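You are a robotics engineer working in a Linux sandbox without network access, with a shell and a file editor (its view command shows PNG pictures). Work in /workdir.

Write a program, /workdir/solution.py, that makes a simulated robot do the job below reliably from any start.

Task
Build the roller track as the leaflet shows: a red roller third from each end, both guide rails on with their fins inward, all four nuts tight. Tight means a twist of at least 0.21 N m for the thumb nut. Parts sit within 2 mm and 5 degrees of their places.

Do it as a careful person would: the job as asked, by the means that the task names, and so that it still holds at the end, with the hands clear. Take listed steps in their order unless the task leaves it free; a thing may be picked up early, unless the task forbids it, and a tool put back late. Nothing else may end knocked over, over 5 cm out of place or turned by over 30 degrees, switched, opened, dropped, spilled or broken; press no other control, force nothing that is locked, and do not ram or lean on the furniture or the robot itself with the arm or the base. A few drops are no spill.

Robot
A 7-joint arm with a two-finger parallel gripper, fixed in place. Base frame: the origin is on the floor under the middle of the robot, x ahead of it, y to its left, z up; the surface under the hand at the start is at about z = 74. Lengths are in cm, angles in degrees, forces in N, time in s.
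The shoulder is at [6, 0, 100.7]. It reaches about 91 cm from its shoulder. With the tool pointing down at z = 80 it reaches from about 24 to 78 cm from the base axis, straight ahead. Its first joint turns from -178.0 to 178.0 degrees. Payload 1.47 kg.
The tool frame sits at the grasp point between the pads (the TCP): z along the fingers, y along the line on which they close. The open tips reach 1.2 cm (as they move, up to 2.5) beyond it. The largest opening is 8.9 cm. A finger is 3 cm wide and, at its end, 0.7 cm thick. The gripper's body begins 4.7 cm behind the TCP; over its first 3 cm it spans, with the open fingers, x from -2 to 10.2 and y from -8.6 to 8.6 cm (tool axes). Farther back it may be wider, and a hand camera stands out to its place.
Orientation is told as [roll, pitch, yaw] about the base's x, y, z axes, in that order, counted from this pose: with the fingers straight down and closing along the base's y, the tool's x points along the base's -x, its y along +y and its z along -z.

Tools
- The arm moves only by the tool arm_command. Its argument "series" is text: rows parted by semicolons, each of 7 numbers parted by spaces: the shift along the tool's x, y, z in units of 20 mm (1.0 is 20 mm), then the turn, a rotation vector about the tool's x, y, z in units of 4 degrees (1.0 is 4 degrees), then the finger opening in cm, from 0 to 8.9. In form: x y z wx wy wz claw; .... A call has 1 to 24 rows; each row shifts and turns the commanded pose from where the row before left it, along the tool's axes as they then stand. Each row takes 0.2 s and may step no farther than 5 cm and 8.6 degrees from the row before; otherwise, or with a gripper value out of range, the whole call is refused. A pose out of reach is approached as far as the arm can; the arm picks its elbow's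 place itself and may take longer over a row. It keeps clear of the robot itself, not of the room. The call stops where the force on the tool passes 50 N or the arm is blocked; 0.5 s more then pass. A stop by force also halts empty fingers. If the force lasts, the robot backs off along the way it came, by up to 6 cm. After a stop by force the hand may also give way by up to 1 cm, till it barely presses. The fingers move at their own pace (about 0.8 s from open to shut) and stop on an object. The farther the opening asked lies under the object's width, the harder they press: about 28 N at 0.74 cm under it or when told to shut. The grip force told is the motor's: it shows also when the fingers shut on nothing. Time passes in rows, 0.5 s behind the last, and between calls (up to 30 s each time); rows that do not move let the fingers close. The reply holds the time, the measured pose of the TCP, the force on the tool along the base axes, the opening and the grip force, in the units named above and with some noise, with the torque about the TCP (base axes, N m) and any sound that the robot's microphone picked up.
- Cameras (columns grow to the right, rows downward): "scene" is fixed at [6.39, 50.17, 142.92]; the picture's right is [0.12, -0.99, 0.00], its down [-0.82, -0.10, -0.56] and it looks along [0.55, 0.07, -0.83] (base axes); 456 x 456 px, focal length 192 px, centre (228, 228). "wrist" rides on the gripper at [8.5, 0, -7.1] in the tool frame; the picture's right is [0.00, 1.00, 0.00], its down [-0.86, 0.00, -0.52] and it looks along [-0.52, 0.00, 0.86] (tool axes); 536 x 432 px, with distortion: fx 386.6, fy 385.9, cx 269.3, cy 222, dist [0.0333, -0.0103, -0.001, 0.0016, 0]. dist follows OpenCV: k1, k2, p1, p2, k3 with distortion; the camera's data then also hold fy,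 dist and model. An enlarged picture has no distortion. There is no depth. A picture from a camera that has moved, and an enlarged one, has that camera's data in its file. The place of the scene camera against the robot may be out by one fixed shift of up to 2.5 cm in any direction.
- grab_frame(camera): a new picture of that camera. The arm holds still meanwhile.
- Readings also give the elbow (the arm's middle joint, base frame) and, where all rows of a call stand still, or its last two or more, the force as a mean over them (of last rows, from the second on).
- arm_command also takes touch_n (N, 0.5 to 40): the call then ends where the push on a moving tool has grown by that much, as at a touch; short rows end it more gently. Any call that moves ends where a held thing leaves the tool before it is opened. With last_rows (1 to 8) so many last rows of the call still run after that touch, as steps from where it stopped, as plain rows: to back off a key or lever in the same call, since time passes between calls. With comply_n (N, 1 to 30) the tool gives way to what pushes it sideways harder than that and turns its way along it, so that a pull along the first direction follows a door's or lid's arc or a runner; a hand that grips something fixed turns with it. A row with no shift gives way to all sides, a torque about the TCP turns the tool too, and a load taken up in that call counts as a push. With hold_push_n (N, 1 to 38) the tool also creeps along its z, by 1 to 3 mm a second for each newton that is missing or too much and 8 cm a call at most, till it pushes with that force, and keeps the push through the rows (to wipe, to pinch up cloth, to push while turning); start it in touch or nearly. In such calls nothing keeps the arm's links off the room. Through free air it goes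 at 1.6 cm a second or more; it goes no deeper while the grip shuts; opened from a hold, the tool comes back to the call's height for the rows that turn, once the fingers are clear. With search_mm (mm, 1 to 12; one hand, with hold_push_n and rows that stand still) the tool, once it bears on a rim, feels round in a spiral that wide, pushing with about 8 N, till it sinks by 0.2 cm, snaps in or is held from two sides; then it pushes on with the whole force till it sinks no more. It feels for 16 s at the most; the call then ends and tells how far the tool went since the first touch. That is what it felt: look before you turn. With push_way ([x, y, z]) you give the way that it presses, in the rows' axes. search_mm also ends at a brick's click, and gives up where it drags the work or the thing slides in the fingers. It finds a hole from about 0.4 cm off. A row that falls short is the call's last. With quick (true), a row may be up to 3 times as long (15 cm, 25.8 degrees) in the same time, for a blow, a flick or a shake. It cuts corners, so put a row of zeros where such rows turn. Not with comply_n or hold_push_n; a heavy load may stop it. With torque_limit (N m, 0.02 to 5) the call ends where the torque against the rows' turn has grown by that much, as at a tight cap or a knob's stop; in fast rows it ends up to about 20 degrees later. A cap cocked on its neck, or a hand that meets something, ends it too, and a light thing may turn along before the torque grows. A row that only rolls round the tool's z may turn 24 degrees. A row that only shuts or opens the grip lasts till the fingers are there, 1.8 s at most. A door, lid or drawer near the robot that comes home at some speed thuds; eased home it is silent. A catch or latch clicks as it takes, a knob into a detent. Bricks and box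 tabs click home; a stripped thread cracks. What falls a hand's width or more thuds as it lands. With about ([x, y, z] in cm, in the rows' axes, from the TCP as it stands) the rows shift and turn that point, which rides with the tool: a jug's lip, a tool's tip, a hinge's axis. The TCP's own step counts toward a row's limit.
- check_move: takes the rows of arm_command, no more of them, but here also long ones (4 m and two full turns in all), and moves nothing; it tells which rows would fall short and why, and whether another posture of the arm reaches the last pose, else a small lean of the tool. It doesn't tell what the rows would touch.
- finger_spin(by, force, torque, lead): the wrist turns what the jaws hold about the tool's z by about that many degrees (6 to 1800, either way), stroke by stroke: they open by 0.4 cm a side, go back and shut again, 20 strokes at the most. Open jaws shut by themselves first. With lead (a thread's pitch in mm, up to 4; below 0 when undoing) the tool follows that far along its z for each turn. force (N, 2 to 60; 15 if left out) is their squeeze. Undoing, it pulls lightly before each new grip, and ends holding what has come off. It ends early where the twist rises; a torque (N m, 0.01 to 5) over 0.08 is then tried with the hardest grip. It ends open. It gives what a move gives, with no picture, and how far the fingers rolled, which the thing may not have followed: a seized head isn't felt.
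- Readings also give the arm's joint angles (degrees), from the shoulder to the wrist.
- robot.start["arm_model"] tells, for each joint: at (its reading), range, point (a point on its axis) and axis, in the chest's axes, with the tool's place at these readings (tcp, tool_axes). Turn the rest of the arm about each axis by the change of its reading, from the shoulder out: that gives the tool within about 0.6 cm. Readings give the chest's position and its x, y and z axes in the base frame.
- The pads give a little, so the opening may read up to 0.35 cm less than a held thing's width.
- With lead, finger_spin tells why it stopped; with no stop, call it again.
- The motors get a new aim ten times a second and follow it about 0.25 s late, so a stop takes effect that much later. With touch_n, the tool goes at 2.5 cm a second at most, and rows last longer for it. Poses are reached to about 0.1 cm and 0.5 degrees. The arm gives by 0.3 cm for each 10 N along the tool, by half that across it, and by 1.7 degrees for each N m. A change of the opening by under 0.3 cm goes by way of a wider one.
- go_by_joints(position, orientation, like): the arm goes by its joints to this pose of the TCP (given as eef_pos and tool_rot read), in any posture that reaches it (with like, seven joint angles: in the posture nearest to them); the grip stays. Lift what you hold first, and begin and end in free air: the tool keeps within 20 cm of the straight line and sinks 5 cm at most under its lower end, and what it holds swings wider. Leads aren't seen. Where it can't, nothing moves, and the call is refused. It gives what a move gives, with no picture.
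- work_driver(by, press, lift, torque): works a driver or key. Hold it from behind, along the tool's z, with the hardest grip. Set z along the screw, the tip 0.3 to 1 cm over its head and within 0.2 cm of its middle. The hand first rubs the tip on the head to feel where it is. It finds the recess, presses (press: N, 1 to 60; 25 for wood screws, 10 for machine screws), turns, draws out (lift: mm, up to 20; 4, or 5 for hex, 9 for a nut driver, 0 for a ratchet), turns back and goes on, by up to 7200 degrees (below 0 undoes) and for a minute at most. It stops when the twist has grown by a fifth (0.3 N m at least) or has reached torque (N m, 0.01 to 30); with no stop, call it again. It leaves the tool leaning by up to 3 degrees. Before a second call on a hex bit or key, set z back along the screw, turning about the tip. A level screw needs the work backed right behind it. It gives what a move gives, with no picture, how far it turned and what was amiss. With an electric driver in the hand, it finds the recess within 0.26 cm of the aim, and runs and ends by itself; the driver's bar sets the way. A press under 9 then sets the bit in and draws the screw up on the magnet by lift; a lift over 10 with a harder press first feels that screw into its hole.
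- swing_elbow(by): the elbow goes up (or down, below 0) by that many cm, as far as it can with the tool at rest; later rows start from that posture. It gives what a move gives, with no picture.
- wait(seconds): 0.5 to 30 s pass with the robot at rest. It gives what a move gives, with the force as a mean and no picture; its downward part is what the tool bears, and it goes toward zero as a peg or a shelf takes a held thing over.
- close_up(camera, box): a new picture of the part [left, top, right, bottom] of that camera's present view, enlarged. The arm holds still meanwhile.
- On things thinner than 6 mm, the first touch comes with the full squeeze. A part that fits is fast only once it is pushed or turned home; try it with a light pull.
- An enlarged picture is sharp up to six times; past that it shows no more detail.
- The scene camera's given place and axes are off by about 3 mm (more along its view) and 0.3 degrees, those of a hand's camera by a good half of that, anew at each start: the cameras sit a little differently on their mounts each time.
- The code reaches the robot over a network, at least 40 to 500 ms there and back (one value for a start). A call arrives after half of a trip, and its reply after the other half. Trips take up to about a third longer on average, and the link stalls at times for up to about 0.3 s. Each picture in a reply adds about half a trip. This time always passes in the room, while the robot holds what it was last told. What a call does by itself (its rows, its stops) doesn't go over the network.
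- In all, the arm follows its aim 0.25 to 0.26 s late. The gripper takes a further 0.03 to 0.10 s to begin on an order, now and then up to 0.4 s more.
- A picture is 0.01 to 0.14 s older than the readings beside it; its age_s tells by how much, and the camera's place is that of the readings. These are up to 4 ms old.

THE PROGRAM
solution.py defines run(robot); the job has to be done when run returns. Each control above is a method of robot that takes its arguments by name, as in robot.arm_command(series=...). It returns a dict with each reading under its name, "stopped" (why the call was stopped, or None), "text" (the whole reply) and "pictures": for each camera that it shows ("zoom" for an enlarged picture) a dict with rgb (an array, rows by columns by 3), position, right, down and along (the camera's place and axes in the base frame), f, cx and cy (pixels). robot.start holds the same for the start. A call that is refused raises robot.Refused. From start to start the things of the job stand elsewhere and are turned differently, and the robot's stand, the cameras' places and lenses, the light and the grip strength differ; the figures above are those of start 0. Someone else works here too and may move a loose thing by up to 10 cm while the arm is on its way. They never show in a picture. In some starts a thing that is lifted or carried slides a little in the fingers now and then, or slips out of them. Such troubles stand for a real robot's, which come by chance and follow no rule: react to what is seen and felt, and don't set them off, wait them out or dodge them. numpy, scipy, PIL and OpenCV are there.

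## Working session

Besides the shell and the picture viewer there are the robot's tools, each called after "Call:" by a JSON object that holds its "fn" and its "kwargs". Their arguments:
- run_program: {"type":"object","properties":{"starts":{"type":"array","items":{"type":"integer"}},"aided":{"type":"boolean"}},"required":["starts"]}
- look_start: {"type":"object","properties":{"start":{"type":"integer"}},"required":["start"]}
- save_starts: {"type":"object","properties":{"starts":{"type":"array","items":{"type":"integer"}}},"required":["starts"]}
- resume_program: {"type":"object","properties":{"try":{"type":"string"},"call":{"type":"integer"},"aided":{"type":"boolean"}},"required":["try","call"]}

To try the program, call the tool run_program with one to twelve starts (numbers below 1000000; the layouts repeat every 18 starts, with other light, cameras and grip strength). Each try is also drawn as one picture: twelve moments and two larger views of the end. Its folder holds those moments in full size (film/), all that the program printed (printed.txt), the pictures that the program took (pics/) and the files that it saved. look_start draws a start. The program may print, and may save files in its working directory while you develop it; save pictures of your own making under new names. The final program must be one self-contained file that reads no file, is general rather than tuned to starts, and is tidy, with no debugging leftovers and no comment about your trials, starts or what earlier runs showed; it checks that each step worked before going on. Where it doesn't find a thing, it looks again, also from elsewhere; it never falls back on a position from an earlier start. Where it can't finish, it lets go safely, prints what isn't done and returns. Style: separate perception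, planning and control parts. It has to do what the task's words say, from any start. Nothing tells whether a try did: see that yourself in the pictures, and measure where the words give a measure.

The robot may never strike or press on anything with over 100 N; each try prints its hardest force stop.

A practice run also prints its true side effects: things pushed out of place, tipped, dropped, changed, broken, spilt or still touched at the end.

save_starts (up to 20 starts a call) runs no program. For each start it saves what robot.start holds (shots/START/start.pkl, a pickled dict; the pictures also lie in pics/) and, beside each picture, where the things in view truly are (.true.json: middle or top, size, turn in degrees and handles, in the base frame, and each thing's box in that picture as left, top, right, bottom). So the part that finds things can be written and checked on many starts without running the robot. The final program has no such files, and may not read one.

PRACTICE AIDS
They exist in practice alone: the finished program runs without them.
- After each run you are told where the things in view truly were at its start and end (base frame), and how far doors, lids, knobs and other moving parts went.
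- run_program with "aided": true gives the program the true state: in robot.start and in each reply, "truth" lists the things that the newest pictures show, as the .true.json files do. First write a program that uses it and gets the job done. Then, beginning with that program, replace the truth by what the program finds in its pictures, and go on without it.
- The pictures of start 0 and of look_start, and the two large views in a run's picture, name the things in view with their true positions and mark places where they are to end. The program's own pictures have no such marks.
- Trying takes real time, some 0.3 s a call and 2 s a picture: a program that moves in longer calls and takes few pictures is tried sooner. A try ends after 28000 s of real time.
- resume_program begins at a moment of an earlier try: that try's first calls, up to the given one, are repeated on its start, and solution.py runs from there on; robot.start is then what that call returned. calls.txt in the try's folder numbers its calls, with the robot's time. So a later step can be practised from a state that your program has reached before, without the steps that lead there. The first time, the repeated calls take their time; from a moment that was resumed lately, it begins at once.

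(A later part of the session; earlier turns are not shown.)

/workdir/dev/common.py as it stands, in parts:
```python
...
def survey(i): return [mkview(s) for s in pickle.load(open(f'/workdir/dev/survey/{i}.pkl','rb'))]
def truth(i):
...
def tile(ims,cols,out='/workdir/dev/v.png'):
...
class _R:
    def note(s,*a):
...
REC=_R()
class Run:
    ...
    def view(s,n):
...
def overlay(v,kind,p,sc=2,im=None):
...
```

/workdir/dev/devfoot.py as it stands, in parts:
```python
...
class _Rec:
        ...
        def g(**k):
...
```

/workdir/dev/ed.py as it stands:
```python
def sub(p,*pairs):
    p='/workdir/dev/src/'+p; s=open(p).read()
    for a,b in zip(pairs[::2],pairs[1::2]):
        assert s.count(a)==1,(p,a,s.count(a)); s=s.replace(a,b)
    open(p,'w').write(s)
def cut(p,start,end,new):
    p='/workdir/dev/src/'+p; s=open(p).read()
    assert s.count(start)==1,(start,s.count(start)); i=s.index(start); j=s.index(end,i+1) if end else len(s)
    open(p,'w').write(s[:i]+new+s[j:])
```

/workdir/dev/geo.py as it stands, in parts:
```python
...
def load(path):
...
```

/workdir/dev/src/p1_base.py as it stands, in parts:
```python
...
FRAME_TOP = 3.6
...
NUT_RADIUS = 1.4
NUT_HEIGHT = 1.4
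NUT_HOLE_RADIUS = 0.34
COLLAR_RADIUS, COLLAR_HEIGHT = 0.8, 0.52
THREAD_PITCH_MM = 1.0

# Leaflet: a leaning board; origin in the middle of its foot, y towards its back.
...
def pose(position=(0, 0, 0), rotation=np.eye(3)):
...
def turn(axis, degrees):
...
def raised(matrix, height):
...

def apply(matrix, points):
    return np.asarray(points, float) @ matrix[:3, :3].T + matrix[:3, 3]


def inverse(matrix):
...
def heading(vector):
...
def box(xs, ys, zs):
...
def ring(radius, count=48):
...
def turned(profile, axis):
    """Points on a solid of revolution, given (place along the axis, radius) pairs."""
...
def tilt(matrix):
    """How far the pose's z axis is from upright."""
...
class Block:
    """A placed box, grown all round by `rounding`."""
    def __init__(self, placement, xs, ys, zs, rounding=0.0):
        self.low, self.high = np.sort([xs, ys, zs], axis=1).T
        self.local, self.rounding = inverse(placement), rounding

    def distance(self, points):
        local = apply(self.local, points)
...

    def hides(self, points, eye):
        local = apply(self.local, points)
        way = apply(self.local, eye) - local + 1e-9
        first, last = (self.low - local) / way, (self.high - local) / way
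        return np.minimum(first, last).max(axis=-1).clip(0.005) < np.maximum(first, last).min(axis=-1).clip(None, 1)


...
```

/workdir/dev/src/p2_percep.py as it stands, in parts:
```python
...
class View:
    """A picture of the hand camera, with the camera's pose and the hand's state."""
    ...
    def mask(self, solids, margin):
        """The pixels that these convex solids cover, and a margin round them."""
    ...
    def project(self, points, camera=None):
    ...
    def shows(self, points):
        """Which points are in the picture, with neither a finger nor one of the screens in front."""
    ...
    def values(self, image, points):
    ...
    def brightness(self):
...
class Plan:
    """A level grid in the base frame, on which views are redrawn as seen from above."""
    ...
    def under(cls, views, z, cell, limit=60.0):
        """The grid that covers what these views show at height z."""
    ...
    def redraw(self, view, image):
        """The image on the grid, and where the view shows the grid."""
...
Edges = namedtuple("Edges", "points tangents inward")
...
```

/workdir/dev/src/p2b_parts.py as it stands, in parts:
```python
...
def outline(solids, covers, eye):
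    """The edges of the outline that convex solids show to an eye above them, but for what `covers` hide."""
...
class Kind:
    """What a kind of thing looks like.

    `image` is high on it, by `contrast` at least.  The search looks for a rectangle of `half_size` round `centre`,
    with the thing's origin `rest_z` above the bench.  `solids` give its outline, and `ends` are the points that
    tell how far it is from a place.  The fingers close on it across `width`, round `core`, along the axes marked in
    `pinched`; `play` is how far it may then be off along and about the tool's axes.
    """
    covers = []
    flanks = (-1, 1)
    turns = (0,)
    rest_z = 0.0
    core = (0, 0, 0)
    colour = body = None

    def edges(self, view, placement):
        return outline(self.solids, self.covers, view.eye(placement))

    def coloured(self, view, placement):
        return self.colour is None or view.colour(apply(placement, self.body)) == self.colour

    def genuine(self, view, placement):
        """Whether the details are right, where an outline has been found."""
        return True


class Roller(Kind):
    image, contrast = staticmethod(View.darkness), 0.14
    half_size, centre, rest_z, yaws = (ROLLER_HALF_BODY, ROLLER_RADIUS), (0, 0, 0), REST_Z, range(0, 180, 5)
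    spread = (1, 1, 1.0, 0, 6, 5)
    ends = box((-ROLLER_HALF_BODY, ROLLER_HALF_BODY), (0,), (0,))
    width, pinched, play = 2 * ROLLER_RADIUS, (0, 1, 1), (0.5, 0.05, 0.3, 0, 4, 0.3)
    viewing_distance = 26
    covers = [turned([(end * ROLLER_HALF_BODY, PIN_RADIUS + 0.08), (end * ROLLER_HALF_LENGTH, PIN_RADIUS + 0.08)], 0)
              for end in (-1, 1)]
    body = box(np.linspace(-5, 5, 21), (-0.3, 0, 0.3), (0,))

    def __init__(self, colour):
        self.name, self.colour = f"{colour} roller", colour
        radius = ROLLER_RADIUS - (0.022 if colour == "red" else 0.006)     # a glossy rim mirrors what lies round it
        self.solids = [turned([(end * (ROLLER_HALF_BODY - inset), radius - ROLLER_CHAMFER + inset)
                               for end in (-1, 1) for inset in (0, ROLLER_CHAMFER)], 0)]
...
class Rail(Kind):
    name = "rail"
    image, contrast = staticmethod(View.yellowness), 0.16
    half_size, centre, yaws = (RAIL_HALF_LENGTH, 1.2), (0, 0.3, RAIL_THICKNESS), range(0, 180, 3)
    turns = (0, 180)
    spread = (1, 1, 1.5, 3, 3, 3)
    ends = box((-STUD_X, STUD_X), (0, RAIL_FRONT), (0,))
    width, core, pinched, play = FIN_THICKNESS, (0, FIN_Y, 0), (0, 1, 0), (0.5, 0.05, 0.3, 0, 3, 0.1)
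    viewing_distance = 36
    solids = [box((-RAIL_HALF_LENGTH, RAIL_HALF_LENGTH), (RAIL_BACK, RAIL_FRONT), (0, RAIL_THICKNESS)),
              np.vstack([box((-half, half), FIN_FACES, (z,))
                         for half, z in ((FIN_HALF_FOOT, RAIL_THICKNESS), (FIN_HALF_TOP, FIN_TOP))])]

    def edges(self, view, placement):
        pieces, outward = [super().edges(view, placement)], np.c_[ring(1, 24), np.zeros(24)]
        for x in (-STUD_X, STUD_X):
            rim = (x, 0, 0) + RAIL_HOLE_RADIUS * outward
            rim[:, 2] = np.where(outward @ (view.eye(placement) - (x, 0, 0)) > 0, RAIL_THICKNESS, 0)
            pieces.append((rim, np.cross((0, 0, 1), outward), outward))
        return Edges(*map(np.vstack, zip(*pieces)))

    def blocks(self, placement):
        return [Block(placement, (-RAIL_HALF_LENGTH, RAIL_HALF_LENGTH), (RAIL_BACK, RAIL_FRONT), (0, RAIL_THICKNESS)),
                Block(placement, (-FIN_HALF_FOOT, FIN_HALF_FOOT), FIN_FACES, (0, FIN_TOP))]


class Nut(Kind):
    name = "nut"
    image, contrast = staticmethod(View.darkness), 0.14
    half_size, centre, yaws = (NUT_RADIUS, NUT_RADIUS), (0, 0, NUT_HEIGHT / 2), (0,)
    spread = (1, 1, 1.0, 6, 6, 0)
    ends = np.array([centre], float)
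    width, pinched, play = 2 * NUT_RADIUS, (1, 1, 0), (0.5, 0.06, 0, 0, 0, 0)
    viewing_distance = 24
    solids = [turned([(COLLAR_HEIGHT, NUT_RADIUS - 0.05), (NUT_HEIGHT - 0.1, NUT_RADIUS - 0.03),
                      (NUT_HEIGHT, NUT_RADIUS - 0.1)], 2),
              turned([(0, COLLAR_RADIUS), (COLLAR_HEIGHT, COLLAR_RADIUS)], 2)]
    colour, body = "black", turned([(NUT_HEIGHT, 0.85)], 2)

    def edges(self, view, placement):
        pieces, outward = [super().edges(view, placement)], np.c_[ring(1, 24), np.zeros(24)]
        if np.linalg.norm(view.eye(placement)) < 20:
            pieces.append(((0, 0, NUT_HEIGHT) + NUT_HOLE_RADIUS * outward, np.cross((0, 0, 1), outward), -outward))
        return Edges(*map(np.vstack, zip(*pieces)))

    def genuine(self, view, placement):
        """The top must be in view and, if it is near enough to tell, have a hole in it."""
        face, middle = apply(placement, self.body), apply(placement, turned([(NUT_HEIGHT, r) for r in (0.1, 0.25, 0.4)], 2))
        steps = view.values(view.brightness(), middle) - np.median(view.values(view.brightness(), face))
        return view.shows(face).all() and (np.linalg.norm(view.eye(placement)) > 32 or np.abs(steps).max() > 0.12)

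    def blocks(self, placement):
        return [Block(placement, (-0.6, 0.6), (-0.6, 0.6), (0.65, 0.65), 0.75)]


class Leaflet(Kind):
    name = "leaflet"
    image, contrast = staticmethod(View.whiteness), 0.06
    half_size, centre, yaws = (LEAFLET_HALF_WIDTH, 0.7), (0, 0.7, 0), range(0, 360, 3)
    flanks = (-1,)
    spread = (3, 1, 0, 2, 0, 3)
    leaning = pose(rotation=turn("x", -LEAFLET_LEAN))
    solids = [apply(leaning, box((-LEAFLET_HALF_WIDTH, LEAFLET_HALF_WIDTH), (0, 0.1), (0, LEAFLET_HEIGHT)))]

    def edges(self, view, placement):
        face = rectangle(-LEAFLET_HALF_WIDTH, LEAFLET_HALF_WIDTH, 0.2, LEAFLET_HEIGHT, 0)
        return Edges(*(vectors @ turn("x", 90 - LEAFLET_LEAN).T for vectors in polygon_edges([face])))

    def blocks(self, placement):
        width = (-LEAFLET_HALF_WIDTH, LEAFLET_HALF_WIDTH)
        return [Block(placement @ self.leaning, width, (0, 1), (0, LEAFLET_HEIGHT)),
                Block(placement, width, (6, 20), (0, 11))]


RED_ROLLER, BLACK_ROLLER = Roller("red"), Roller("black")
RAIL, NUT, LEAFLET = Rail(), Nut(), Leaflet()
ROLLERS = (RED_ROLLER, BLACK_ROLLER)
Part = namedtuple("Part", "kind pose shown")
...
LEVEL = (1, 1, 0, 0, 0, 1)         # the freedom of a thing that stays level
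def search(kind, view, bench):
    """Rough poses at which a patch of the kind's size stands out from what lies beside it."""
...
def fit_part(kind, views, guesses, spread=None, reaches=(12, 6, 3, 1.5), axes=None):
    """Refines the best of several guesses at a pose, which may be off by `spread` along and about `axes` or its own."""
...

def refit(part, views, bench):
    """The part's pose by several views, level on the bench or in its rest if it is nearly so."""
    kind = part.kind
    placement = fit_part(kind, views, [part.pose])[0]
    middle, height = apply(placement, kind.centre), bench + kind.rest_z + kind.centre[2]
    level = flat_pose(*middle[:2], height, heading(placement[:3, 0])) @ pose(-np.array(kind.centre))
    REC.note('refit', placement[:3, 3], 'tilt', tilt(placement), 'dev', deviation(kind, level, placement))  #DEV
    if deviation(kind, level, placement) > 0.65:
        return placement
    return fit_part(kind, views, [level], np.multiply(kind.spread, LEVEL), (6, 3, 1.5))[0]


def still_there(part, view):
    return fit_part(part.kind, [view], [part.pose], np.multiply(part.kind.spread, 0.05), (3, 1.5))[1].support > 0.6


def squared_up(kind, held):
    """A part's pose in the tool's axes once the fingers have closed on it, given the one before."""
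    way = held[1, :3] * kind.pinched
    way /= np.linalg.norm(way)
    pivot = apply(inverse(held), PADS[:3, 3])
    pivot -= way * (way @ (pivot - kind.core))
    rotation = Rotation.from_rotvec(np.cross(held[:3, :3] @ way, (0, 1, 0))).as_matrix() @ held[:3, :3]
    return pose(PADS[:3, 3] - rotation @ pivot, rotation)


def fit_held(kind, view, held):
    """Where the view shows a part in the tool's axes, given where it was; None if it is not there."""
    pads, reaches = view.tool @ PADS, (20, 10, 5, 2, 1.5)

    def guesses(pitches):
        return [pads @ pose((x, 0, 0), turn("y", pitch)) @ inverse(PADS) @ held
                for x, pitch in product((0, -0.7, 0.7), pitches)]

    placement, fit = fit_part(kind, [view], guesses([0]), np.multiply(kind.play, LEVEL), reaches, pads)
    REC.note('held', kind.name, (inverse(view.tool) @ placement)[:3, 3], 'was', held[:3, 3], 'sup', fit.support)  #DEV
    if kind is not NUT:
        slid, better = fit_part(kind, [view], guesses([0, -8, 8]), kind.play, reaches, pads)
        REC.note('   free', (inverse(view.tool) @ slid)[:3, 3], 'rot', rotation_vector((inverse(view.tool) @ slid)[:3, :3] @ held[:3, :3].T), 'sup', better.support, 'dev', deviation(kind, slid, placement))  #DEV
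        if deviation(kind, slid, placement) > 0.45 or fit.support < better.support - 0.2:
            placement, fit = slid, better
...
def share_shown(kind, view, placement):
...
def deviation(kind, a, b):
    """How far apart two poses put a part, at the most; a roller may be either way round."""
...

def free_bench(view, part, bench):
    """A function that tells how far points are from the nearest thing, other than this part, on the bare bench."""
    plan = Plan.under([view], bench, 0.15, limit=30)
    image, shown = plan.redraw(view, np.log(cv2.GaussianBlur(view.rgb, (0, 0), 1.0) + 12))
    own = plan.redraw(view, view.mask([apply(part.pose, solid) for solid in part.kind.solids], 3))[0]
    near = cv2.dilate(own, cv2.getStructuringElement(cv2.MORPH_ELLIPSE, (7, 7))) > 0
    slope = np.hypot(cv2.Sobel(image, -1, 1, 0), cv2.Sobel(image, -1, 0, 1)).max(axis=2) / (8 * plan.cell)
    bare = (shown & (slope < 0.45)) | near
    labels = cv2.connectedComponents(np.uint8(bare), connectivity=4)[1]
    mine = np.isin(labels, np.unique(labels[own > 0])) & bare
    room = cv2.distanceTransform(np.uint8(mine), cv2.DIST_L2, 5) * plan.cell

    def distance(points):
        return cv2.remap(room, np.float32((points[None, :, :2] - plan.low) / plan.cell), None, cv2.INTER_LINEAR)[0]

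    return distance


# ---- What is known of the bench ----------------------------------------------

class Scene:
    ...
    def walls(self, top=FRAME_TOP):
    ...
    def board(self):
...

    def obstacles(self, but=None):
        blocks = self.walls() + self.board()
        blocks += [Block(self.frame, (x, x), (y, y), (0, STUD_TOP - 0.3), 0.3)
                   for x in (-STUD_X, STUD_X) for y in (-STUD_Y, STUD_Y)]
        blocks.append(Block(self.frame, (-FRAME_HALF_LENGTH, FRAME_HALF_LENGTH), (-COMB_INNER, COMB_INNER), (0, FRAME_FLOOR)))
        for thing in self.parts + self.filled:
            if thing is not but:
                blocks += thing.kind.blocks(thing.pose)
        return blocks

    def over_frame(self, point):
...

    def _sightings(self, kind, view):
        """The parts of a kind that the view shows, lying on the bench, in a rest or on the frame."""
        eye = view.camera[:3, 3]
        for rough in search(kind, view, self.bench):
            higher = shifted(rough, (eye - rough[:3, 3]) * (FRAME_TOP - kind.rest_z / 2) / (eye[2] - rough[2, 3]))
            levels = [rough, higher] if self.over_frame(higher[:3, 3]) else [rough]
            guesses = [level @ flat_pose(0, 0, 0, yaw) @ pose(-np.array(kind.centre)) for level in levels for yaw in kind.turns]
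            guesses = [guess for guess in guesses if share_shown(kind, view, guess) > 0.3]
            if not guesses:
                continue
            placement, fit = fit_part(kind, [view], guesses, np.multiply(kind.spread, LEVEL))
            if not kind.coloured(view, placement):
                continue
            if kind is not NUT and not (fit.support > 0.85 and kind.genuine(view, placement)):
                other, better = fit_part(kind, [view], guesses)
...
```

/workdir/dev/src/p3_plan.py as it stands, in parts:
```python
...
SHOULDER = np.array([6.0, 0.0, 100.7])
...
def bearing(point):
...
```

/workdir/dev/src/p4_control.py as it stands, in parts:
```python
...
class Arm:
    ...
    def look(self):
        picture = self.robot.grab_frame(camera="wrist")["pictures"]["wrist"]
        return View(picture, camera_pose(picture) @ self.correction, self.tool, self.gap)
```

View /workdir/dev/v.png

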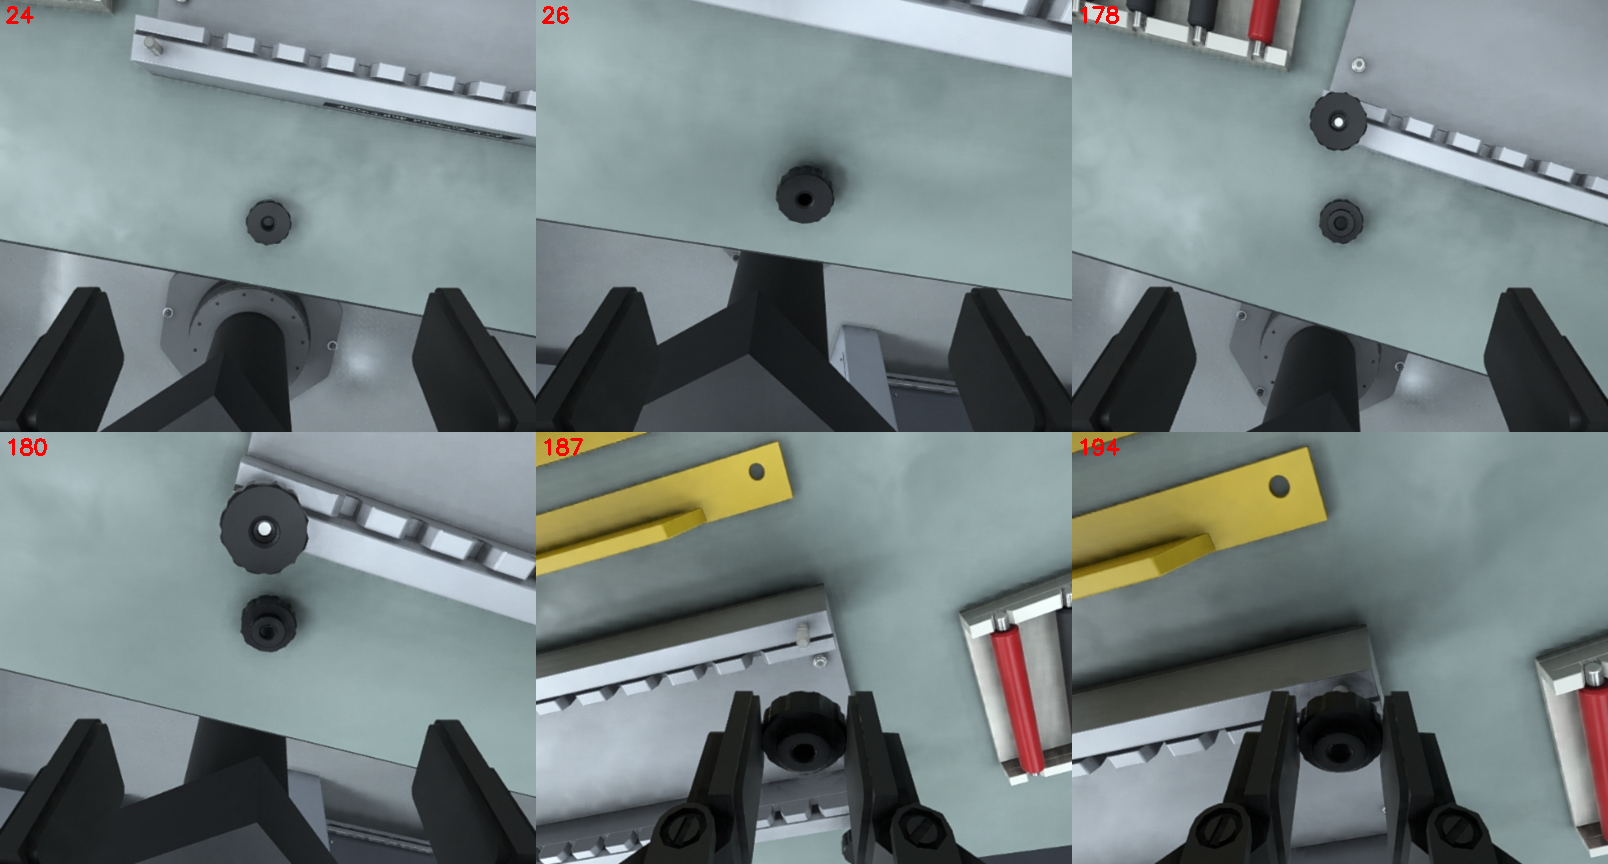

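```bash
cd /workdir/dev; cat t_scene.py; cat t_plan.py; cat > t1.py <<'E'
from common import *
fr=pickle.load(open('frames.pkl','rb'))
print(type(fr), len(fr))
for i in range(18):
    f=fr[i]; f=f[0] if isinstance(f,tuple) else f
    T=truth(i)
    print(i,'r',round(np.linalg.norm(f[:2,3]-SHOULDER[:2]),1),'nuts',[apply(inverse(f),t['centre'])[:2].round().tolist() for t in T if t['name']=='thumb nut'],'rails',[apply(inverse(f),t['centre'])[:2].round().tolist() for t in T if t['name']=='guide rail'],'rests',[apply(inverse(f),t['centre'])[:2].round().tolist() for t in T if t['name']=='roller rest'])
print({t['name']:t for t in truth(0)})
E
python3 t1.py
```

```text
from common import *
F=pickle.load(open('frames.pkl','rb'))
nm={'red roller':'brake roller','black roller':'roller','rail':'guide rail','nut':'thumb nut'}
def getframe(i):
    f=F[i].copy()
    if f[:2,1]@(f[:2,3]-SHOULDER[:2])<0: f=f@flat_pose(0,0,0,180)
    f[2,3]=74; return f
out={}
for i in eval(sys.argv[1]):
    f=getframe(i); V=survey(i); az=bearing(f[:3,3]); V.sort(key=lambda v:abs(bearing(v.tool[:3,3])-az)); t0=time.time()
    S=Scene(f); S.leaflet=find_leaflet(V[:3],f)
    for v in V[:3]:
        v.screens=S.screens(); S.update(v,(RED_ROLLER,BLACK_ROLLER,RAIL,NUT))
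    msg=[]
    for kind in (RED_ROLLER,BLACK_ROLLER,RAIL,NUT):
        T=[t['centre'] for t in truth(i) if t['name']==nm[kind.name]]; P=S.loose(kind)
        D=np.array([[np.hypot(*(apply(p.pose,kind.centre)[:2]-t[:2])) for t in T] for p in P]).reshape(len(P),len(T))
        msg.append(f"{kind.name[:4]} {len(P)}/{len(T)} {D.min(1)[D.min(1)<2].max():.1f}")
        msg+=[f"FALSE{p.pose[:3,3].round(0)}{p.shown:.1f}" for p,d in zip(P,D.min(1)) if d>=2]+[f"MISS{t}" for t,d in zip(T,D.min(0)) if d>=2]
    print(i,*msg,round(time.time()-t0,1),flush=True)
    pickle.dump((f,S.leaflet,[(p.kind.name,p.pose,p.shown) for p in S.parts]),open(f'survey/scene{i}.pkl','wb'))
from common import *
K={k.name:k for k in (RED_ROLLER,BLACK_ROLLER,RAIL,NUT)}
for i in eval(sys.argv[1]):
    f,l,parts=pickle.load(open(f'survey/scene{i}.pkl','rb')); S=Scene(f); S.leaflet=l
    S.parts=[Part(K[n],p,s) for n,p,s in parts if s>.85 or n=='rail' and s>.62]
    out=[]; t0=time.time()
    for kind in (RED_ROLLER,BLACK_ROLLER,RAIL,NUT):
        for p in sorted(S.loose(kind),key=lambda p:spacing(p.pose,f)*(-1 if kind is RAIL else 1)):
            g=choose_grasp(p,S,S.obstacles(but=p))
            if g is None:
                d=choose_drag(p,S); out.append(f'{kind.name}:DRAG {None if d is None else (f[:3,:3].T@d.shift).round(1)} {None if d is None else round(tilt(d.tool@pose(rotation=HAND_DOWN)))}')
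            elif kind not in ROLLERS or g.cost>1.6:
                out.append(f'{kind.name[:4]} r{spacing(p.pose,pose(SHOULDER)):.0f} lean{tilt(g.tool@pose(rotation=HAND_DOWN)):.0f} tw{twist(g.tool):.0f} room{hand_room(g.tool,g.opening,S.obstacles(but=p)):.1f} c{g.cost:.1f};')
            S.forget(p)
    print(i,*out,round(time.time()-t0,1),flush=True)
<class 'dict'> 18
0 r 50.8 nuts [[25.0, -8.0], [23.0, -16.0], [-19.0, -14.0], [-29.0, -22.0]] rails [[1.0, -11.0], [1.0, -17.0]] rests [[24.0, 8.0]]
1 r 50.6 nuts [[7.0, 15.0], [33.0, -25.0], [-41.0, -13.0], [-22.0, -11.0]] rails [[0.0, -14.0], [-0.0, -18.0]] rests [[27.0, -1.0], [-32.0, 1.0]]
2 r 39.1 nuts [[-24.0, 0.0], [-39.0, -17.0], [29.0, -11.0], [24.0, -9.0]] rails [[0.0, -11.0], [-0.0, -18.0]] rests [[-29.0, 10.0]]
3 r 46.9 nuts [[17.0, -23.0], [32.0, -15.0], [-23.0, -15.0], [-34.0, -14.0]] rails [[-1.0, -10.0], [-2.0, -17.0]] rests [[25.0, 2.0]]
4 r 51.1 nuts [[26.0, -11.0], [32.0, -10.0], [-19.0, -11.0], [-44.0, -4.0]] rails [[6.0, -13.0], [-3.0, -21.0]] rests []
5 r 47.6 nuts [[23.0, -14.0], [31.0, -14.0], [-23.0, -12.0], [-32.0, -17.0]] rails [[3.0, -11.0], [2.0, -18.0]] rests []
6 r 44.2 nuts [[36.0, 12.0], [-23.0, -12.0], [-31.0, -17.0], [23.0, -14.0]] rails [[-0.0, -11.0], [2.0, -20.0]] rests [[-29.0, 4.0]]
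7 r 55.9 nuts [[24.0, -8.0], [24.0, -21.0], [-24.0, -8.0], [-41.0, 7.0]] rails [[2.0, -10.0], [-4.0, -16.0]] rests [[26.0, 7.0]]
8 r 50.6 nuts [[19.0, -10.0], [28.0, -27.0], [-22.0, -10.0], [-25.0, -23.0]] rails [[-1.0, -13.0], [-3.0, -19.0]] rests []
9 r 45.8 nuts [[25.0, -10.0], [24.0, -4.0], [-20.0, -21.0], [-37.0, -11.0]] rails [[-6.0, -10.0], [0.0, -20.0]] rests []
10 r 50.5 nuts [[25.0, -9.0], [32.0, -5.0], [-23.0, -12.0], [-34.0, -15.0]] rails [[3.0, -12.0], [2.0, -18.0]] rests []
11 r 56.2 nuts [[26.0, -8.0], [36.0, -17.0], [-12.0, 15.0], [-28.0, -14.0]] rails [[-6.0, -12.0], [8.0, -18.0]] rests [[26.0, 2.0], [-26.0, 2.0]]
12 r 50.9 nuts [[24.0, -12.0], [33.0, -14.0], [-28.0, -10.0], [-40.0, 13.0]] rails [[-0.0, -10.0], [8.0, -18.0]] rests [[26.0, 5.0]]
13 r 46.0 nuts [[1.0, 13.0], [24.0, -21.0], [-26.0, -8.0], [-35.0, -21.0]] rails [[-3.0, -13.0], [-2.0, -19.0]] rests [[27.0, 8.0]]
14 r 55.6 nuts [[27.0, -9.0], [33.0, -19.0], [-23.0, -17.0], [-31.0, -7.0]] rails [[-9.0, -11.0], [0.0, -17.0]] rests []
15 r 49.0 nuts [[-25.0, -13.0], [-39.0, -11.0], [19.0, -6.0], [33.0, -9.0]] rails [[-3.0, -11.0], [-2.0, -16.0]] rests [[-27.0, 8.0]]
16 r 50.6 nuts [[23.0, -12.0], [32.0, -11.0], [2.0, 14.0], [-32.0, -21.0]] rails [[-8.0, -13.0], [-0.0, -19.0]] rests [[27.0, 6.0]]
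17 r 55.7 nuts [[5.0, 15.0], [27.0, -14.0], [-17.0, -15.0], [-36.0, -11.0]] rails [[3.0, -9.0], [3.0, -16.0]] rests [[25.0, 10.0]]
{'roller': {'name': 'roller', 'centre': [58.4, 12.6, 75.6], 'size': [1.4, 12.9, 1.4], 'yaw': -32.0, 'tilt': 10, 'foot_top_z': [74.8, 76.4]}, 'brake roller': {'name': 'brake roller', 'centre': [47.3, 19.7, 75.6], 'size': [1.4, 12.9, 1.4], 'yaw': -32.0, 'tilt': 10, 'foot_top_z': [74.8, 76.4]}, 'guide rail': {'name': 'guide rail', 'centre': [49.8, 51.8, 75.1], 'size': [31.6, 2.4, 2.3], 'yaw': 138.0, 'tilt': 0, 'foot_top_z': [74.0, 76.3]}, 'thumb nut': {'name': 'thumb nut', 'centre': [74.4, 34.2, 74.7], 'size': [2.8, 2.8, 1.4], 'yaw': -82.0, 'tilt': 0, 'foot_top_z': [74.0, 75.4]}, 'roller rest': {'name': 'roller rest', 'centre': [16.0, 50.7, 74.9], 'size': [16.4, 13.2, 1.9], 'yaw': -27.0, 'tilt': 0, 'foot_top_z': [74.0, 75.9]}}
```

```bash
cd /workdir/dev; cp -r src src_bak1; cat > t1.py <<'E'
exec(open('ed.py').read())
sub('p1_base.py',
'''COLLAR_RADIUS, COLLAR_HEIGHT = 0.8, 0.52
''','''COLLAR_RADIUS, COLLAR_HEIGHT = 0.8, 0.52
NUT_HEAD = np.array([0, 0, (COLLAR_HEIGHT + NUT_HEIGHT) / 2])
''',
'''        self.local, self.rounding = inverse(placement), rounding
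''','''        self.local, self.rounding = inverse(placement), rounding
        self.heights = apply(placement, box(xs, ys, zs))[:, 2]
''',
'''    def hides(self, points, eye):''','''    def top_near(self, points, margin):
        """The block's top for points that lie within the margin of it as seen from above, and 0 for the rest."""
        levels = np.linspace(self.heights.min(), self.heights.max(), 3)
        near = np.min([self.distance(points * (1, 1, 0) + (0, 0, z)) for z in levels], axis=0) < margin
        return near * (self.heights.max() + self.rounding)

    def hides(self, points, eye):''',
'''def apply(matrix, points):''','''def swung(matrix, degrees):
    """The pose turned round the upright through its origin."""
    return pose(matrix[:3, 3], turn("z", degrees) @ matrix[:3, :3])


def apply(matrix, points):''')

cut('p2b_parts.py','class Nut(Kind):','class Leaflet(Kind):','''class Nut(Kind):
    name = "nut"
    image, contrast = staticmethod(View.darkness), 0.14
    half_size, centre, yaws = (NUT_RADIUS, NUT_RADIUS), NUT_HEAD, (0,)
    spread = (1, 1, 1.0, 15, 15, 0)
    ends = box((0,), (0,), (0, NUT_HEIGHT))
    width, core, pinched, play = 2 * NUT_RADIUS, NUT_HEAD, (1, 1, 0), (0.5, 0.06, 0, 0, 0, 0)
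    viewing_distance, headroom = 24, 0.9
    solids = [turned([(COLLAR_HEIGHT, NUT_RADIUS - 0.05), (NUT_HEIGHT - 0.1, NUT_RADIUS - 0.03),
                      (NUT_HEIGHT, NUT_RADIUS - 0.1)], 2),
              turned([(0, COLLAR_RADIUS), (COLLAR_HEIGHT, COLLAR_RADIUS)], 2)]
    colour, body = "black", turned([(NUT_HEAD[2], 0.85)], 2)
    upsets = [turn("y", 180)] + [turn("z", yaw) @ turn("y", 90) for yaw in range(0, 360, 45)]

    def face(self, view, placement):
        """The height of the face that looks at the camera, or None if the nut is seen from its side."""
        eye = view.eye(placement)
        return None if abs(eye[2]) < 0.55 * np.linalg.norm(eye) else NUT_HEIGHT * (eye[2] > 0)

    def edges(self, view, placement):
        eye, face = view.eye(placement), self.face(view, placement)
        facing = Rotation.align_vectors([(0, 0, 1)], [eye])[0].as_matrix()
        pieces = [[vectors @ facing for vectors in outline([solid @ facing.T for solid in self.solids], [], facing @ eye)]]
        if face is not None and np.linalg.norm(eye) < 20:
            outward = np.c_[ring(1, 24), np.zeros(24)]
            pieces.append(((0, 0, face) + NUT_HOLE_RADIUS * outward, np.cross((0, 0, 1), outward), -outward))
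        return Edges(*map(np.vstack, zip(*pieces)))

    def genuine(self, view, placement):
        """The nut must be in full view, and a face that is near enough to tell must have a hole in it."""
        face = self.face(view, placement)
        if not view.shows(apply(placement, self.body)).all():
            return False
        if face is None or np.linalg.norm(view.eye(placement)) > 32:
            return True
        rim, middle = (view.values(view.brightness(), apply(placement, turned([(face, r) for r in radii], 2)))
                       for radii in ((0.65,), (0.1, 0.25, 0.4)))
        return np.abs(middle - np.median(rim)).max() > 0.12

    def blocks(self, placement):
        return [Block(placement, (-0.6, 0.6), (-0.6, 0.6), (0.65, 0.65), 0.75)]


''')
E
python3 t1.py; grep -n "turns\|\.centre" src/*.py | grep -v "self.centre\|view.centre"
```

```text
src/p2_percep.py:152:    Returns the points found, their pixels, the edges' normals there, their weights, and how many were in view.
src/p2b_parts.py:38:    turns = (0,)
src/p2b_parts.py:89:    turns = (0, 180)
src/p2b_parts.py:188:    plan = Plan.under([view], bench + kind.rest_z + kind.centre[2], 0.2)
src/p2b_parts.py:230:    middle, height = apply(placement, kind.centre), bench + kind.rest_z + kind.centre[2]
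src/p2b_parts.py:231:    level = flat_pose(*middle[:2], height, heading(placement[:3, 0])) @ pose(-np.array(kind.centre))
src/p2b_parts.py:292:    guesses = [rough @ pose(-np.array(LEAFLET.centre)) for rough in search(LEAFLET, views[0], frame[2, 3])
src/p2b_parts.py:385:        middle = apply(b.pose, b.kind.centre)
src/p2b_parts.py:395:            guesses = [level @ flat_pose(0, 0, 0, yaw) @ pose(-np.array(kind.centre)) for level in levels for yaw in kind.turns]
src/p5_job.py:117:        return self.look(viewpoint(apply(thing.pose, kind.centre), kind.viewing_distance, self.arm.mount, self.scene,
```

```bash
cd /workdir/dev; cat > t_nut.py <<'E'
from common import *
import re,ast
REC.on=False
def centred(kind,point,rotation): return pose(point-rotation@kind.centre,rotation)
def pairs(run):
    L=open(f'../runs/{run}/log.txt').read().split('\n'); g=[]; kind=None
    for l in L:
        if ' grab_frame' in l: g.append(int(l.split()[0]))
        if l.startswith('# ====='): kind='nut' in l
        if l.startswith('# refit') and kind: yield g[-2:],np.array(ast.literal_eval(l[8:l.index(']')+1]))
def hole(view,p):
    face=NUT.face(view,p)
    if face is None: return 0
    rim, middle = (view.values(view.brightness(), apply(p, turned([(face, r) for r in radii], 2))) for radii in ((0.5,0.6), (0.1, 0.2,0.27)))
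    return np.mean(rim)-np.mean(middle)
for run in sys.argv[1:]:
    R=Run(run)
    for ns,p in pairs(run):
        V=[R.view(n) for n in ns]; out=[]; t0=time.time()
        for name,rots in (('U',[np.eye(3)]),('I',NUT.upsets[:1]),('E',NUT.upsets[1:])):
            G=[centred(NUT,p+NUT_HEAD,r) for r in rots]
            P,f=fit_part(NUT,V,G,(1,1,1,.01,.01,0) if name!='E' else None)
            z=min(apply(P,s)[:,2].min() for s in NUT.solids)-R.scene.bench
            out.append(f'{name} {f.support:.2f} z{z:5.2f} t{tilt(P):4.0f} h{hole(V[1],P):5.2f}')
        P,f=fit_part(NUT,V,[pose(p)]); 
        print(run,ns,*out,f'free {f.support:.2f} t{tilt(P):.0f}',round(time.time()-t0,1),sep=' | ')
E
python3 t_nut.py 015_start0 015_start1 015_start5 015_start7 014_start0
```

```text
015_start0 | [21, 23] | U 0.99 z 0.02 t   0 h 1.30 | I 0.93 z 0.46 t 180 h 0.69 | E 0.91 z-0.27 t  37 h 0.58 | free 0.99 t2 | 0.4
015_start0 | [78, 80] | U 0.98 z-0.05 t   0 h 1.42 | I 0.92 z 0.39 t 180 h 0.77 | E 0.90 z-0.33 t  37 h 0.60 | free 0.98 t2 | 0.4
015_start0 | [106, 108] | U 0.97 z 0.05 t   0 h 1.19 | I 0.94 z 0.51 t 180 h 0.93 | E 0.98 z-0.22 t  42 h 0.28 | free 0.98 t3 | 0.4
015_start0 | [120, 122] | U 0.94 z-0.06 t   0 h 0.53 | I 0.88 z 0.45 t 180 h 0.45 | E 0.87 z-0.31 t 137 h-0.03 | free 0.94 t4 | 0.4
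015_start0 | [136, 138] | U 0.96 z 0.00 t   0 h 1.01 | I 0.95 z 0.46 t 180 h 0.75 | E 0.91 z-0.22 t  35 h 0.38 | free 0.94 t2 | 0.4
015_start0 | [171, 173] | U 0.98 z 0.08 t   0 h 1.14 | I 0.94 z 0.55 t 180 h 1.01 | E 1.00 z-0.19 t  42 h 0.24 | free 0.98 t2 | 0.4
015_start0 | [186, 188] | U 0.98 z 0.01 t   0 h 0.67 | I 0.95 z 0.40 t 180 h 0.62 | E 0.91 z-0.35 t  39 h 0.14 | free 0.98 t3 | 0.4
015_start1 | [24, 26] | U 0.98 z 0.00 t   0 h 1.40 | I 0.91 z 0.44 t 180 h 0.63 | E 0.89 z-0.30 t  38 h 0.50 | free 0.98 t1 | 0.4
015_start1 | [35, 37] | U 1.00 z 0.03 t   0 h 0.30 | I 0.92 z 0.70 t 180 h 0.30 | E 0.98 z 0.40 t 123 h 0.00 | free 1.00 t3 | 0.4
015_start1 | [51, 53] | U 0.95 z-0.02 t   0 h 0.99 | I 0.94 z 0.43 t 180 h 0.73 | E 0.91 z-0.25 t  36 h 0.32 | free 0.94 t2 | 0.4
015_start1 | [108, 110] | U 1.00 z 0.06 t   0 h 1.35 | I 0.95 z 0.46 t 180 h 0.76 | E 0.90 z-0.25 t  37 h 0.51 | free 1.00 t2 | 0.4
015_start1 | [132, 134] | U 1.00 z-0.08 t   0 h 1.08 | I 0.96 z 0.41 t 180 h 0.96 | E 1.00 z-0.33 t  39 h 0.27 | free 1.00 t0 | 0.4
015_start1 | [146, 148] | U 0.95 z 0.04 t   0 h 0.65 | I 0.91 z 0.46 t 180 h 0.55 | E 0.90 z-0.33 t  38 h 0.14 | free 0.96 t2 | 0.4
015_start1 | [178, 180] | U 1.00 z-0.43 t   0 h 0.33 | I 0.98 z 0.02 t 180 h 0.69 | E 0.99 z-0.76 t  40 h-0.24 | free 1.00 t4 | 0.4
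015_start1 | [202, 204] | U 0.97 z-0.39 t   0 h 0.38 | I 0.98 z 0.05 t 180 h 0.74 | E 1.00 z-0.70 t  38 h-0.23 | free 0.95 t3 | 0.4
015_start5 | [21, 23] | U 0.98 z 0.00 t   0 h 1.17 | I 0.93 z 0.46 t 180 h 0.47 | E 0.93 z-0.22 t  34 h 0.71 | free 0.99 t2 | 0.4
015_start5 | [81, 83] | U 0.96 z 0.07 t   0 h 1.44 | I 0.93 z 0.50 t 180 h 0.80 | E 0.91 z-0.20 t  38 h 0.47 | free 0.96 t2 | 0.4
015_start5 | [111, 113] | U 0.96 z-0.09 t   0 h 1.15 | I 0.93 z 0.36 t 180 h 0.77 | E 0.94 z-0.40 t  35 h 0.51 | free 0.96 t2 | 0.4
015_start5 | [126, 128] | U 0.96 z-0.00 t   0 h 0.63 | I 0.91 z 0.43 t 180 h 0.39 | E 0.91 z-0.31 t  39 h 0.17 | free 0.96 t0 | 0.4
015_start5 | [164, 166] | U 0.98 z 0.08 t   0 h 1.42 | I 0.94 z 0.52 t 180 h 0.78 | E 0.89 z-0.20 t  39 h 0.38 | free 0.98 t2 | 0.4
015_start7 | [24, 26] | U 0.98 z-0.11 t   0 h 1.45 | I 0.91 z 0.33 t 180 h 0.77 | E 0.90 z-0.41 t  37 h 0.58 | free 0.98 t2 | 0.4
015_start7 | [77, 79] | U 0.98 z 0.01 t   0 h 1.30 | I 0.92 z 0.44 t 180 h 0.99 | E 1.00 z-0.27 t  37 h 0.32 | free 0.98 t1 | 0.4
015_start7 | [94, 96] | U 0.99 z-0.04 t   0 h 1.15 | I 0.95 z 0.38 t 180 h 0.73 | E 0.89 z-0.29 t 143 h 0.14 | free 0.99 t2 | 0.4
015_start7 | [120, 122] | U 0.98 z 0.02 t   0 h 1.01 | I 0.93 z 0.50 t 180 h 0.82 | E 1.00 z-0.23 t  41 h 0.38 | free 1.00 t5 | 0.4
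015_start7 | [135, 137] | U 0.98 z-0.04 t   0 h 0.60 | I 0.96 z 0.40 t 180 h 0.52 | E 0.92 z-0.39 t  34 h 0.26 | free 0.98 t1 | 0.4
015_start7 | [164, 166] | U 1.00 z-0.06 t   0 h 1.53 | I 0.94 z 0.37 t 180 h 0.75 | E 0.91 z-0.32 t  35 h 0.79 | free 1.00 t2 | 0.4
014_start0 | [19, 21] | U 0.98 z 0.02 t   0 h 1.25 | I 0.91 z 0.44 t 180 h 0.50 | E 0.90 z-0.28 t  37 h 0.58 | free 0.97 t3 | 0.4
014_start0 | [35, 37] | U 0.98 z-0.02 t   0 h 1.26 | I 0.92 z 0.42 t 180 h 0.52 | E 0.89 z-0.33 t  40 h 0.46 | free 0.97 t3 | 0.4
014_start0 | [54, 56] | U 0.99 z 0.03 t   0 h 1.33 | I 0.94 z 0.46 t 180 h 0.77 | E 0.88 z-0.21 t 143 h 0.22 | free 0.99 t2 | 0.4
014_start0 | [74, 76] | U 0.99 z 0.00 t   0 h 1.37 | I 0.95 z 0.43 t 180 h 0.74 | E 0.90 z-0.30 t  38 h 0.53 | free 0.99 t2 | 0.4
014_start0 | [92, 94] | U 0.98 z 0.01 t   0 h 1.24 | I 0.89 z 0.44 t 180 h 0.48 | E 0.89 z-0.31 t  39 h 0.45 | free 0.97 t2 | 0.4
014_start0 | [104, 106] | U 0.98 z 0.05 t   0 h 1.25 | I 0.95 z 0.47 t 180 h 0.86 | E 1.00 z-0.27 t  37 h 0.47 | free 0.98 t5 | 0.4
014_start0 | [120, 122] | U 0.96 z 0.04 t   0 h 0.63 | I 0.94 z 0.47 t 180 h 0.42 | E 0.90 z-0.27 t  40 h 0.17 | free 0.96 t0 | 0.4
014_start0 | [138, 140] | U 0.99 z-0.02 t   0 h 1.38 | I 0.93 z 0.39 t 180 h 0.76 | E 0.91 z-0.34 t  36 h 0.58 | free 0.97 t2 | 0.4
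014_start0 | [154, 156] | U 0.98 z 0.05 t   0 h 1.37 | I 0.94 z 0.45 t 180 h 0.79 | E 0.90 z-0.25 t  36 h 0.59 | free 0.98 t2 | 0.4
```

```bash
cd /workdir/dev; cat > t1.py <<'E'
exec(open('ed.py').read())
sub('p2b_parts.py',
'''    `pinched`; `play` is how far it may then be off along and about the tool's axes.
    """''','''    `pinched`; `play` is how far it may then be off along and about the tool's axes.  It is carried with
    `headroom` under it.  `upsets` are the ways it may lie after a fall.
    """''',
'''    covers = []
    flanks''','''    covers = upsets = []
    flanks''',
'''    def coloured(self, view, placement):''','''    def centred(self, point, rotation=np.eye(3)):
        """The pose that has the thing's centre at the point."""
        return pose(point - rotation @ self.centre, rotation)

    def underside(self, placement):
        return apply(placement, np.vstack(self.solids))[:, 2].min()

    def resting(self, spot, rotation):
        """The pose that has the thing's centre over the spot, and its underside level with it."""
        placement = self.centred(spot, rotation)
        return raised(placement, spot[2] - self.underside(placement))

    def coloured(self, view, placement):''',
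'''    viewing_distance = 26
''','''    viewing_distance, headroom = 26, 1.3
''',
'''    viewing_distance = 36
''','''    viewing_distance, headroom = 36, 2.0
''',
'''    def genuine(self, view, placement):
        """The nut must be''','''    def hole(self, view, placement):
        """How much darker the picture is where the hole should be than round it."""
        face = self.face(view, placement)
        if face is None:
            return 0.0
        rim, middle = (view.values(view.brightness(), apply(placement, turned([(face, r) for r in radii], 2)))
                       for radii in ((0.5, 0.6), (0.1, 0.2, 0.27)))
        return rim.mean() - middle.mean()

    def genuine(self, view, placement):
        """The nut must be''')
cut('p2b_parts.py','def refit(part, views, bench):','def still_there','''def refit(part, views, bench):
    """The part's pose by several views, and whether it lies plainly: level and upright, on the bench or in its rest."""
    kind = part.kind
    if kind is NUT:
        return refit_nut(part, views, bench)
    placement = fit_part(kind, views, [part.pose])[0]
    level = kind.centred(np.r_[apply(placement, kind.centre)[:2], bench + kind.rest_z + kind.centre[2]],
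                         turn("z", heading(placement[:3, 0])))
    REC.note('refit', placement[:3, 3], 'tilt', tilt(placement), 'dev', deviation(kind, level, placement))  #DEV
    if deviation(kind, level, placement) > 0.55:
        return placement, False
    return fit_part(kind, views, [level], np.multiply(kind.spread, LEVEL), (6, 3, 1.5))[0], True


def refit_nut(part, views, bench):
    """Tells which way up a nut lies by its outline, its hole and its height; a slant takes more than two views."""
    middle = apply(part.pose, NUT_HEAD)
    results = [fit_part(NUT, views, [NUT.centred(middle, rotation)], (1, 1, 1, 0, 0, 0))
               for rotation in (np.eye(3), NUT.upsets[0])]
    if len(views) > 2:
        results += [fit_part(NUT, views, [NUT.centred(middle, rotation)]) for rotation in [np.eye(3)] + NUT.upsets]

    def merit(result):
        placement, fit = result
        height = NUT.underside(placement) - bench
        return (fit.support + 0.15 * np.mean([NUT.hole(view, placement) for view in views[-3:]])
                + 0.04 * (abs(height) < 0.22) + 0.03 * (tilt(placement) % 180 < 0.1) - 0.3 * max(0, -0.15 - height))

    placement, fit = max(results, key=merit)
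    REC.note('refit', placement[:3, 3], 'nut', [(round(tilt(p)), round(NUT.underside(p) - bench, 2), round(f.support, 2), round(merit((p, f)), 2)) for p, f in sorted(results, key=merit)[::-1][:4]])  #DEV
    steady = 90 * round(tilt(placement) / 90)
    if abs(tilt(placement) - steady) > 12:
        return placement, False
    middle, rotation = apply(placement, NUT_HEAD), turn("z", heading(placement[:3, 2]) * (steady == 90)) @ turn("y", steady)
    on_bench = abs(NUT.underside(NUT.centred(middle, rotation)) - bench) < 0.25
    level = NUT.resting(np.r_[middle[:2], bench], rotation) if on_bench else NUT.centred(middle, rotation)
    placement = fit_part(NUT, views, [level], (1, 1, not on_bench, 0, 0, 8 * (steady == 90)), (6, 3, 1.5), pose(middle))[0]
    return placement, on_bench and steady == 0 and fit.support > 0.8


''')
cut('p2b_parts.py','def free_bench(','# ---- What is known','''def free_bench(view, part, bench):
    """A function that tells how far points on the bench are from the nearest thing but this part and its shadow."""
    plan = Plan.under([view], bench, 0.15, limit=40)
    image, shown = plan.redraw(view, np.log(cv2.GaussianBlur(view.rgb, (0, 0), 1.0) + 12))
    own = plan.redraw(view, view.mask([apply(part.pose, solid) for solid in part.kind.solids], 3))[0]
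    own = cv2.dilate(own, cv2.getStructuringElement(cv2.MORPH_ELLIPSE, (11, 11) if part.kind is NUT else (7, 7))) > 0
    slope = np.hypot(cv2.Sobel(image, -1, 1, 0), cv2.Sobel(image, -1, 0, 1)).max(axis=2) / (8 * plan.cell)
    room = cv2.distanceTransform(np.uint8(shown & (slope < 0.45) | own), cv2.DIST_L2, 5) * plan.cell

    def distance(points):
        return cv2.remap(room, np.float32((points[None, :, :2] - plan.low) / plan.cell), None, cv2.INTER_LINEAR)[0]

    return distance


''')
sub('p2b_parts.py','''    def obstacles(self, but=None):
        blocks = self.walls() + self.board()
''','''    def obstacles(self, but=None):
        return self.board() + self.work(but)

    def work(self, but=None):
        blocks = self.walls()
''')
cut('p2b_parts.py','    def _sightings(',None,'''    def _guesses(self, kind, view, rough, rotations):
        """Poses in line with a rough one, on the bench or in a rest, and on the frame where that is in line too."""
        eye, guesses = view.camera[:3, 3], []
        for rotation, floor in product(rotations, (self.bench, self.bench + FRAME_TOP)):
            rotation = rough[:3, :3] @ rotation
            height = apply(kind.resting(np.r_[0, 0, floor], rotation), kind.centre)[2]
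            height = max(height, self.bench + kind.rest_z)
            middle = eye + (rough[:3, 3] - eye) * (height - eye[2]) / (rough[2, 3] - eye[2])
            if floor == self.bench or self.over_frame(middle):
                guesses.append(kind.centred(middle, rotation))
        return [guess for guess in guesses if share_shown(kind, view, guess) > 0.3]

    def _sightings(self, kind, view):
        """The parts of a kind that the view shows: most lie level, but one that has fallen may lie anyhow."""
        for rough in search(kind, view, self.bench):
            guesses = self._guesses(kind, view, rough, [turn("z", yaw) for yaw in kind.turns])
            if not guesses:
                continue
            placement, fit = fit_part(kind, [view], guesses, np.multiply(kind.spread, LEVEL))
            if kind in ROLLERS and not kind.coloured(view, placement):
                continue
            if not (fit.support > 0.85 and kind.genuine(view, placement)):
                spread = np.multiply(kind.spread, (1, 1, 0.1 if kind is NUT else 1, 1, 1, 1))
                other, better = fit_part(kind, [view], guesses + self._guesses(kind, view, rough, kind.upsets[1:]), spread)
                needed = max(0.8, fit.support + 0.1) if kind is NUT else fit.support - 0.02
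                if better.support > needed and abs(other[2, 3] - self.bench - 3) < 4:
                    placement, fit = other, better
            shown = share_shown(kind, view, placement)
            if fit.support > 0.72 and shown > 0.4 and kind.coloured(view, placement) and kind.genuine(view, placement):
                yield Part(kind, placement, shown)
''')
E
python3 t1.py; nproc; for k in 0 1 2; do python3 t_scene.py "range($k,18,3)" > o$k.txt 2>&1 & done; wait; cat o0.txt o1.txt o2.txt | sort -n
```

```text
2
0 red  2/2 0.3 blac 8/8 0.4 rail 2/2 0.4 nut 5/4 0.6 27.7
1 red  2/2 0.2 blac 9/8 0.2 FALSE[32. 17. 76.]0.8 rail 3/2 0.1 FALSE[53. 49. 76.]0.6 nut 4/4 0.1 27.0
2 red  2/2 0.1 blac 8/8 0.2 rail 2/2 0.7 nut 5/4 0.2 FALSE[40. -9. 80.]0.6 25.2
3 red  2/2 0.3 blac 8/8 0.3 rail 2/2 0.2 nut 4/4 0.3 26.2
4 red  2/2 0.3 blac 8/8 0.4 rail 2/2 0.3 nut 4/4 0.3 29.1
5 red  2/2 0.5 blac 8/8 0.5 rail 2/2 0.1 nut 4/4 0.4 22.3
6 red  2/2 0.4 blac 8/8 0.5 rail 2/2 0.5 nut 4/4 0.5 26.6
7 red  2/2 0.3 blac 8/8 0.3 rail 2/2 0.2 nut 4/4 0.4 29.8
8 red  2/2 0.3 blac 9/8 0.4 FALSE[32. 17. 76.]0.7 rail 2/2 0.3 nut 5/4 0.7 27.1
9 red  2/2 0.3 blac 8/8 0.3 rail 2/2 0.5 nut 4/4 0.4 31.9
10 red  2/2 0.2 blac 9/8 0.3 FALSE[32. 17. 76.]0.8 rail 2/2 0.3 nut 4/4 0.4 28.6
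11 red  2/2 0.6 blac 9/8 0.5 FALSE[49. 25. 78.]0.5 rail 2/2 0.5 nut 6/4 0.6 FALSE[ 3. 85. 74.]1.0 FALSE[57. 17. 77.]1.0 30.4
12 red  2/2 0.1 blac 8/8 0.2 rail 3/2 1.9 nut 5/4 0.2 FALSE[33. 38. 76.]0.8 32.3
13 red  2/2 0.2 blac 8/8 0.2 rail 2/2 0.1 nut 4/4 0.2 32.0
14 red  2/2 0.2 blac 9/8 0.3 FALSE[50. 47. 76.]0.6 rail 2/2 0.1 nut 4/4 0.3 31.3
15 red  2/2 0.2 blac 10/8 0.2 FALSE[50.  3. 78.]1.0 FALSE[61.  9. 76.]0.7 rail 2/2 0.3 nut 4/4 0.2 30.5
16 red  2/2 0.2 blac 9/8 0.2 FALSE[32. 17. 76.]0.8 rail 2/2 0.1 nut 5/4 0.2 FALSE[-1. 85. 74.]1.0 25.8
17 red  2/2 0.3 blac 8/8 0.3 rail 2/2 0.3 nut 4/4 0.2 29.9
```

```bash
cd /workdir/dev; cat > t_false.py <<'E'
from common import *
K={k.name:k for k in (RED_ROLLER,BLACK_ROLLER,RAIL,NUT)}
nm={'red roller':'brake roller','black roller':'roller','rail':'guide rail','nut':'thumb nut'}
ims=[]
for i in range(18):
    f,l,parts=pickle.load(open(f'survey/scene{i}.pkl','rb')); V=survey(i); az=bearing(f[:3,3]); V.sort(key=lambda v:abs(bearing(v.tool[:3,3])-az))
    for n,p,s in parts:
        k=K[n]; T=np.array([t['centre'] for t in truth(i) if t['name']==nm[n]]); c=apply(p,k.centre)
        if np.linalg.norm(T[:,:2]-c[:2],axis=1).min()>1.5 or (k is NUT and tilt(p)>10):
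            v=min(V[:3],key=lambda v:abs(share_shown(k,v,p)-s)-.001*fit_part(k,[v],[p],np.multiply(k.spread,.01),(2,))[1].support*300)
            im=overlay(v,k,p,2); u,w=(v.project(c[None])[0]*2).astype(int)
            im=cv2.copyMakeBorder(im,300,300,300,300,0)[w+150:w+450,u+150:u+450].copy(); cv2.putText(im,f'{i} {n} {s:.1f} t{tilt(p):.0f}',(3,18),0,.6,(0,0,255),2); ims.append(im)
tile(ims,5)
E
python3 t_false.py
```

```text
(no output)
```

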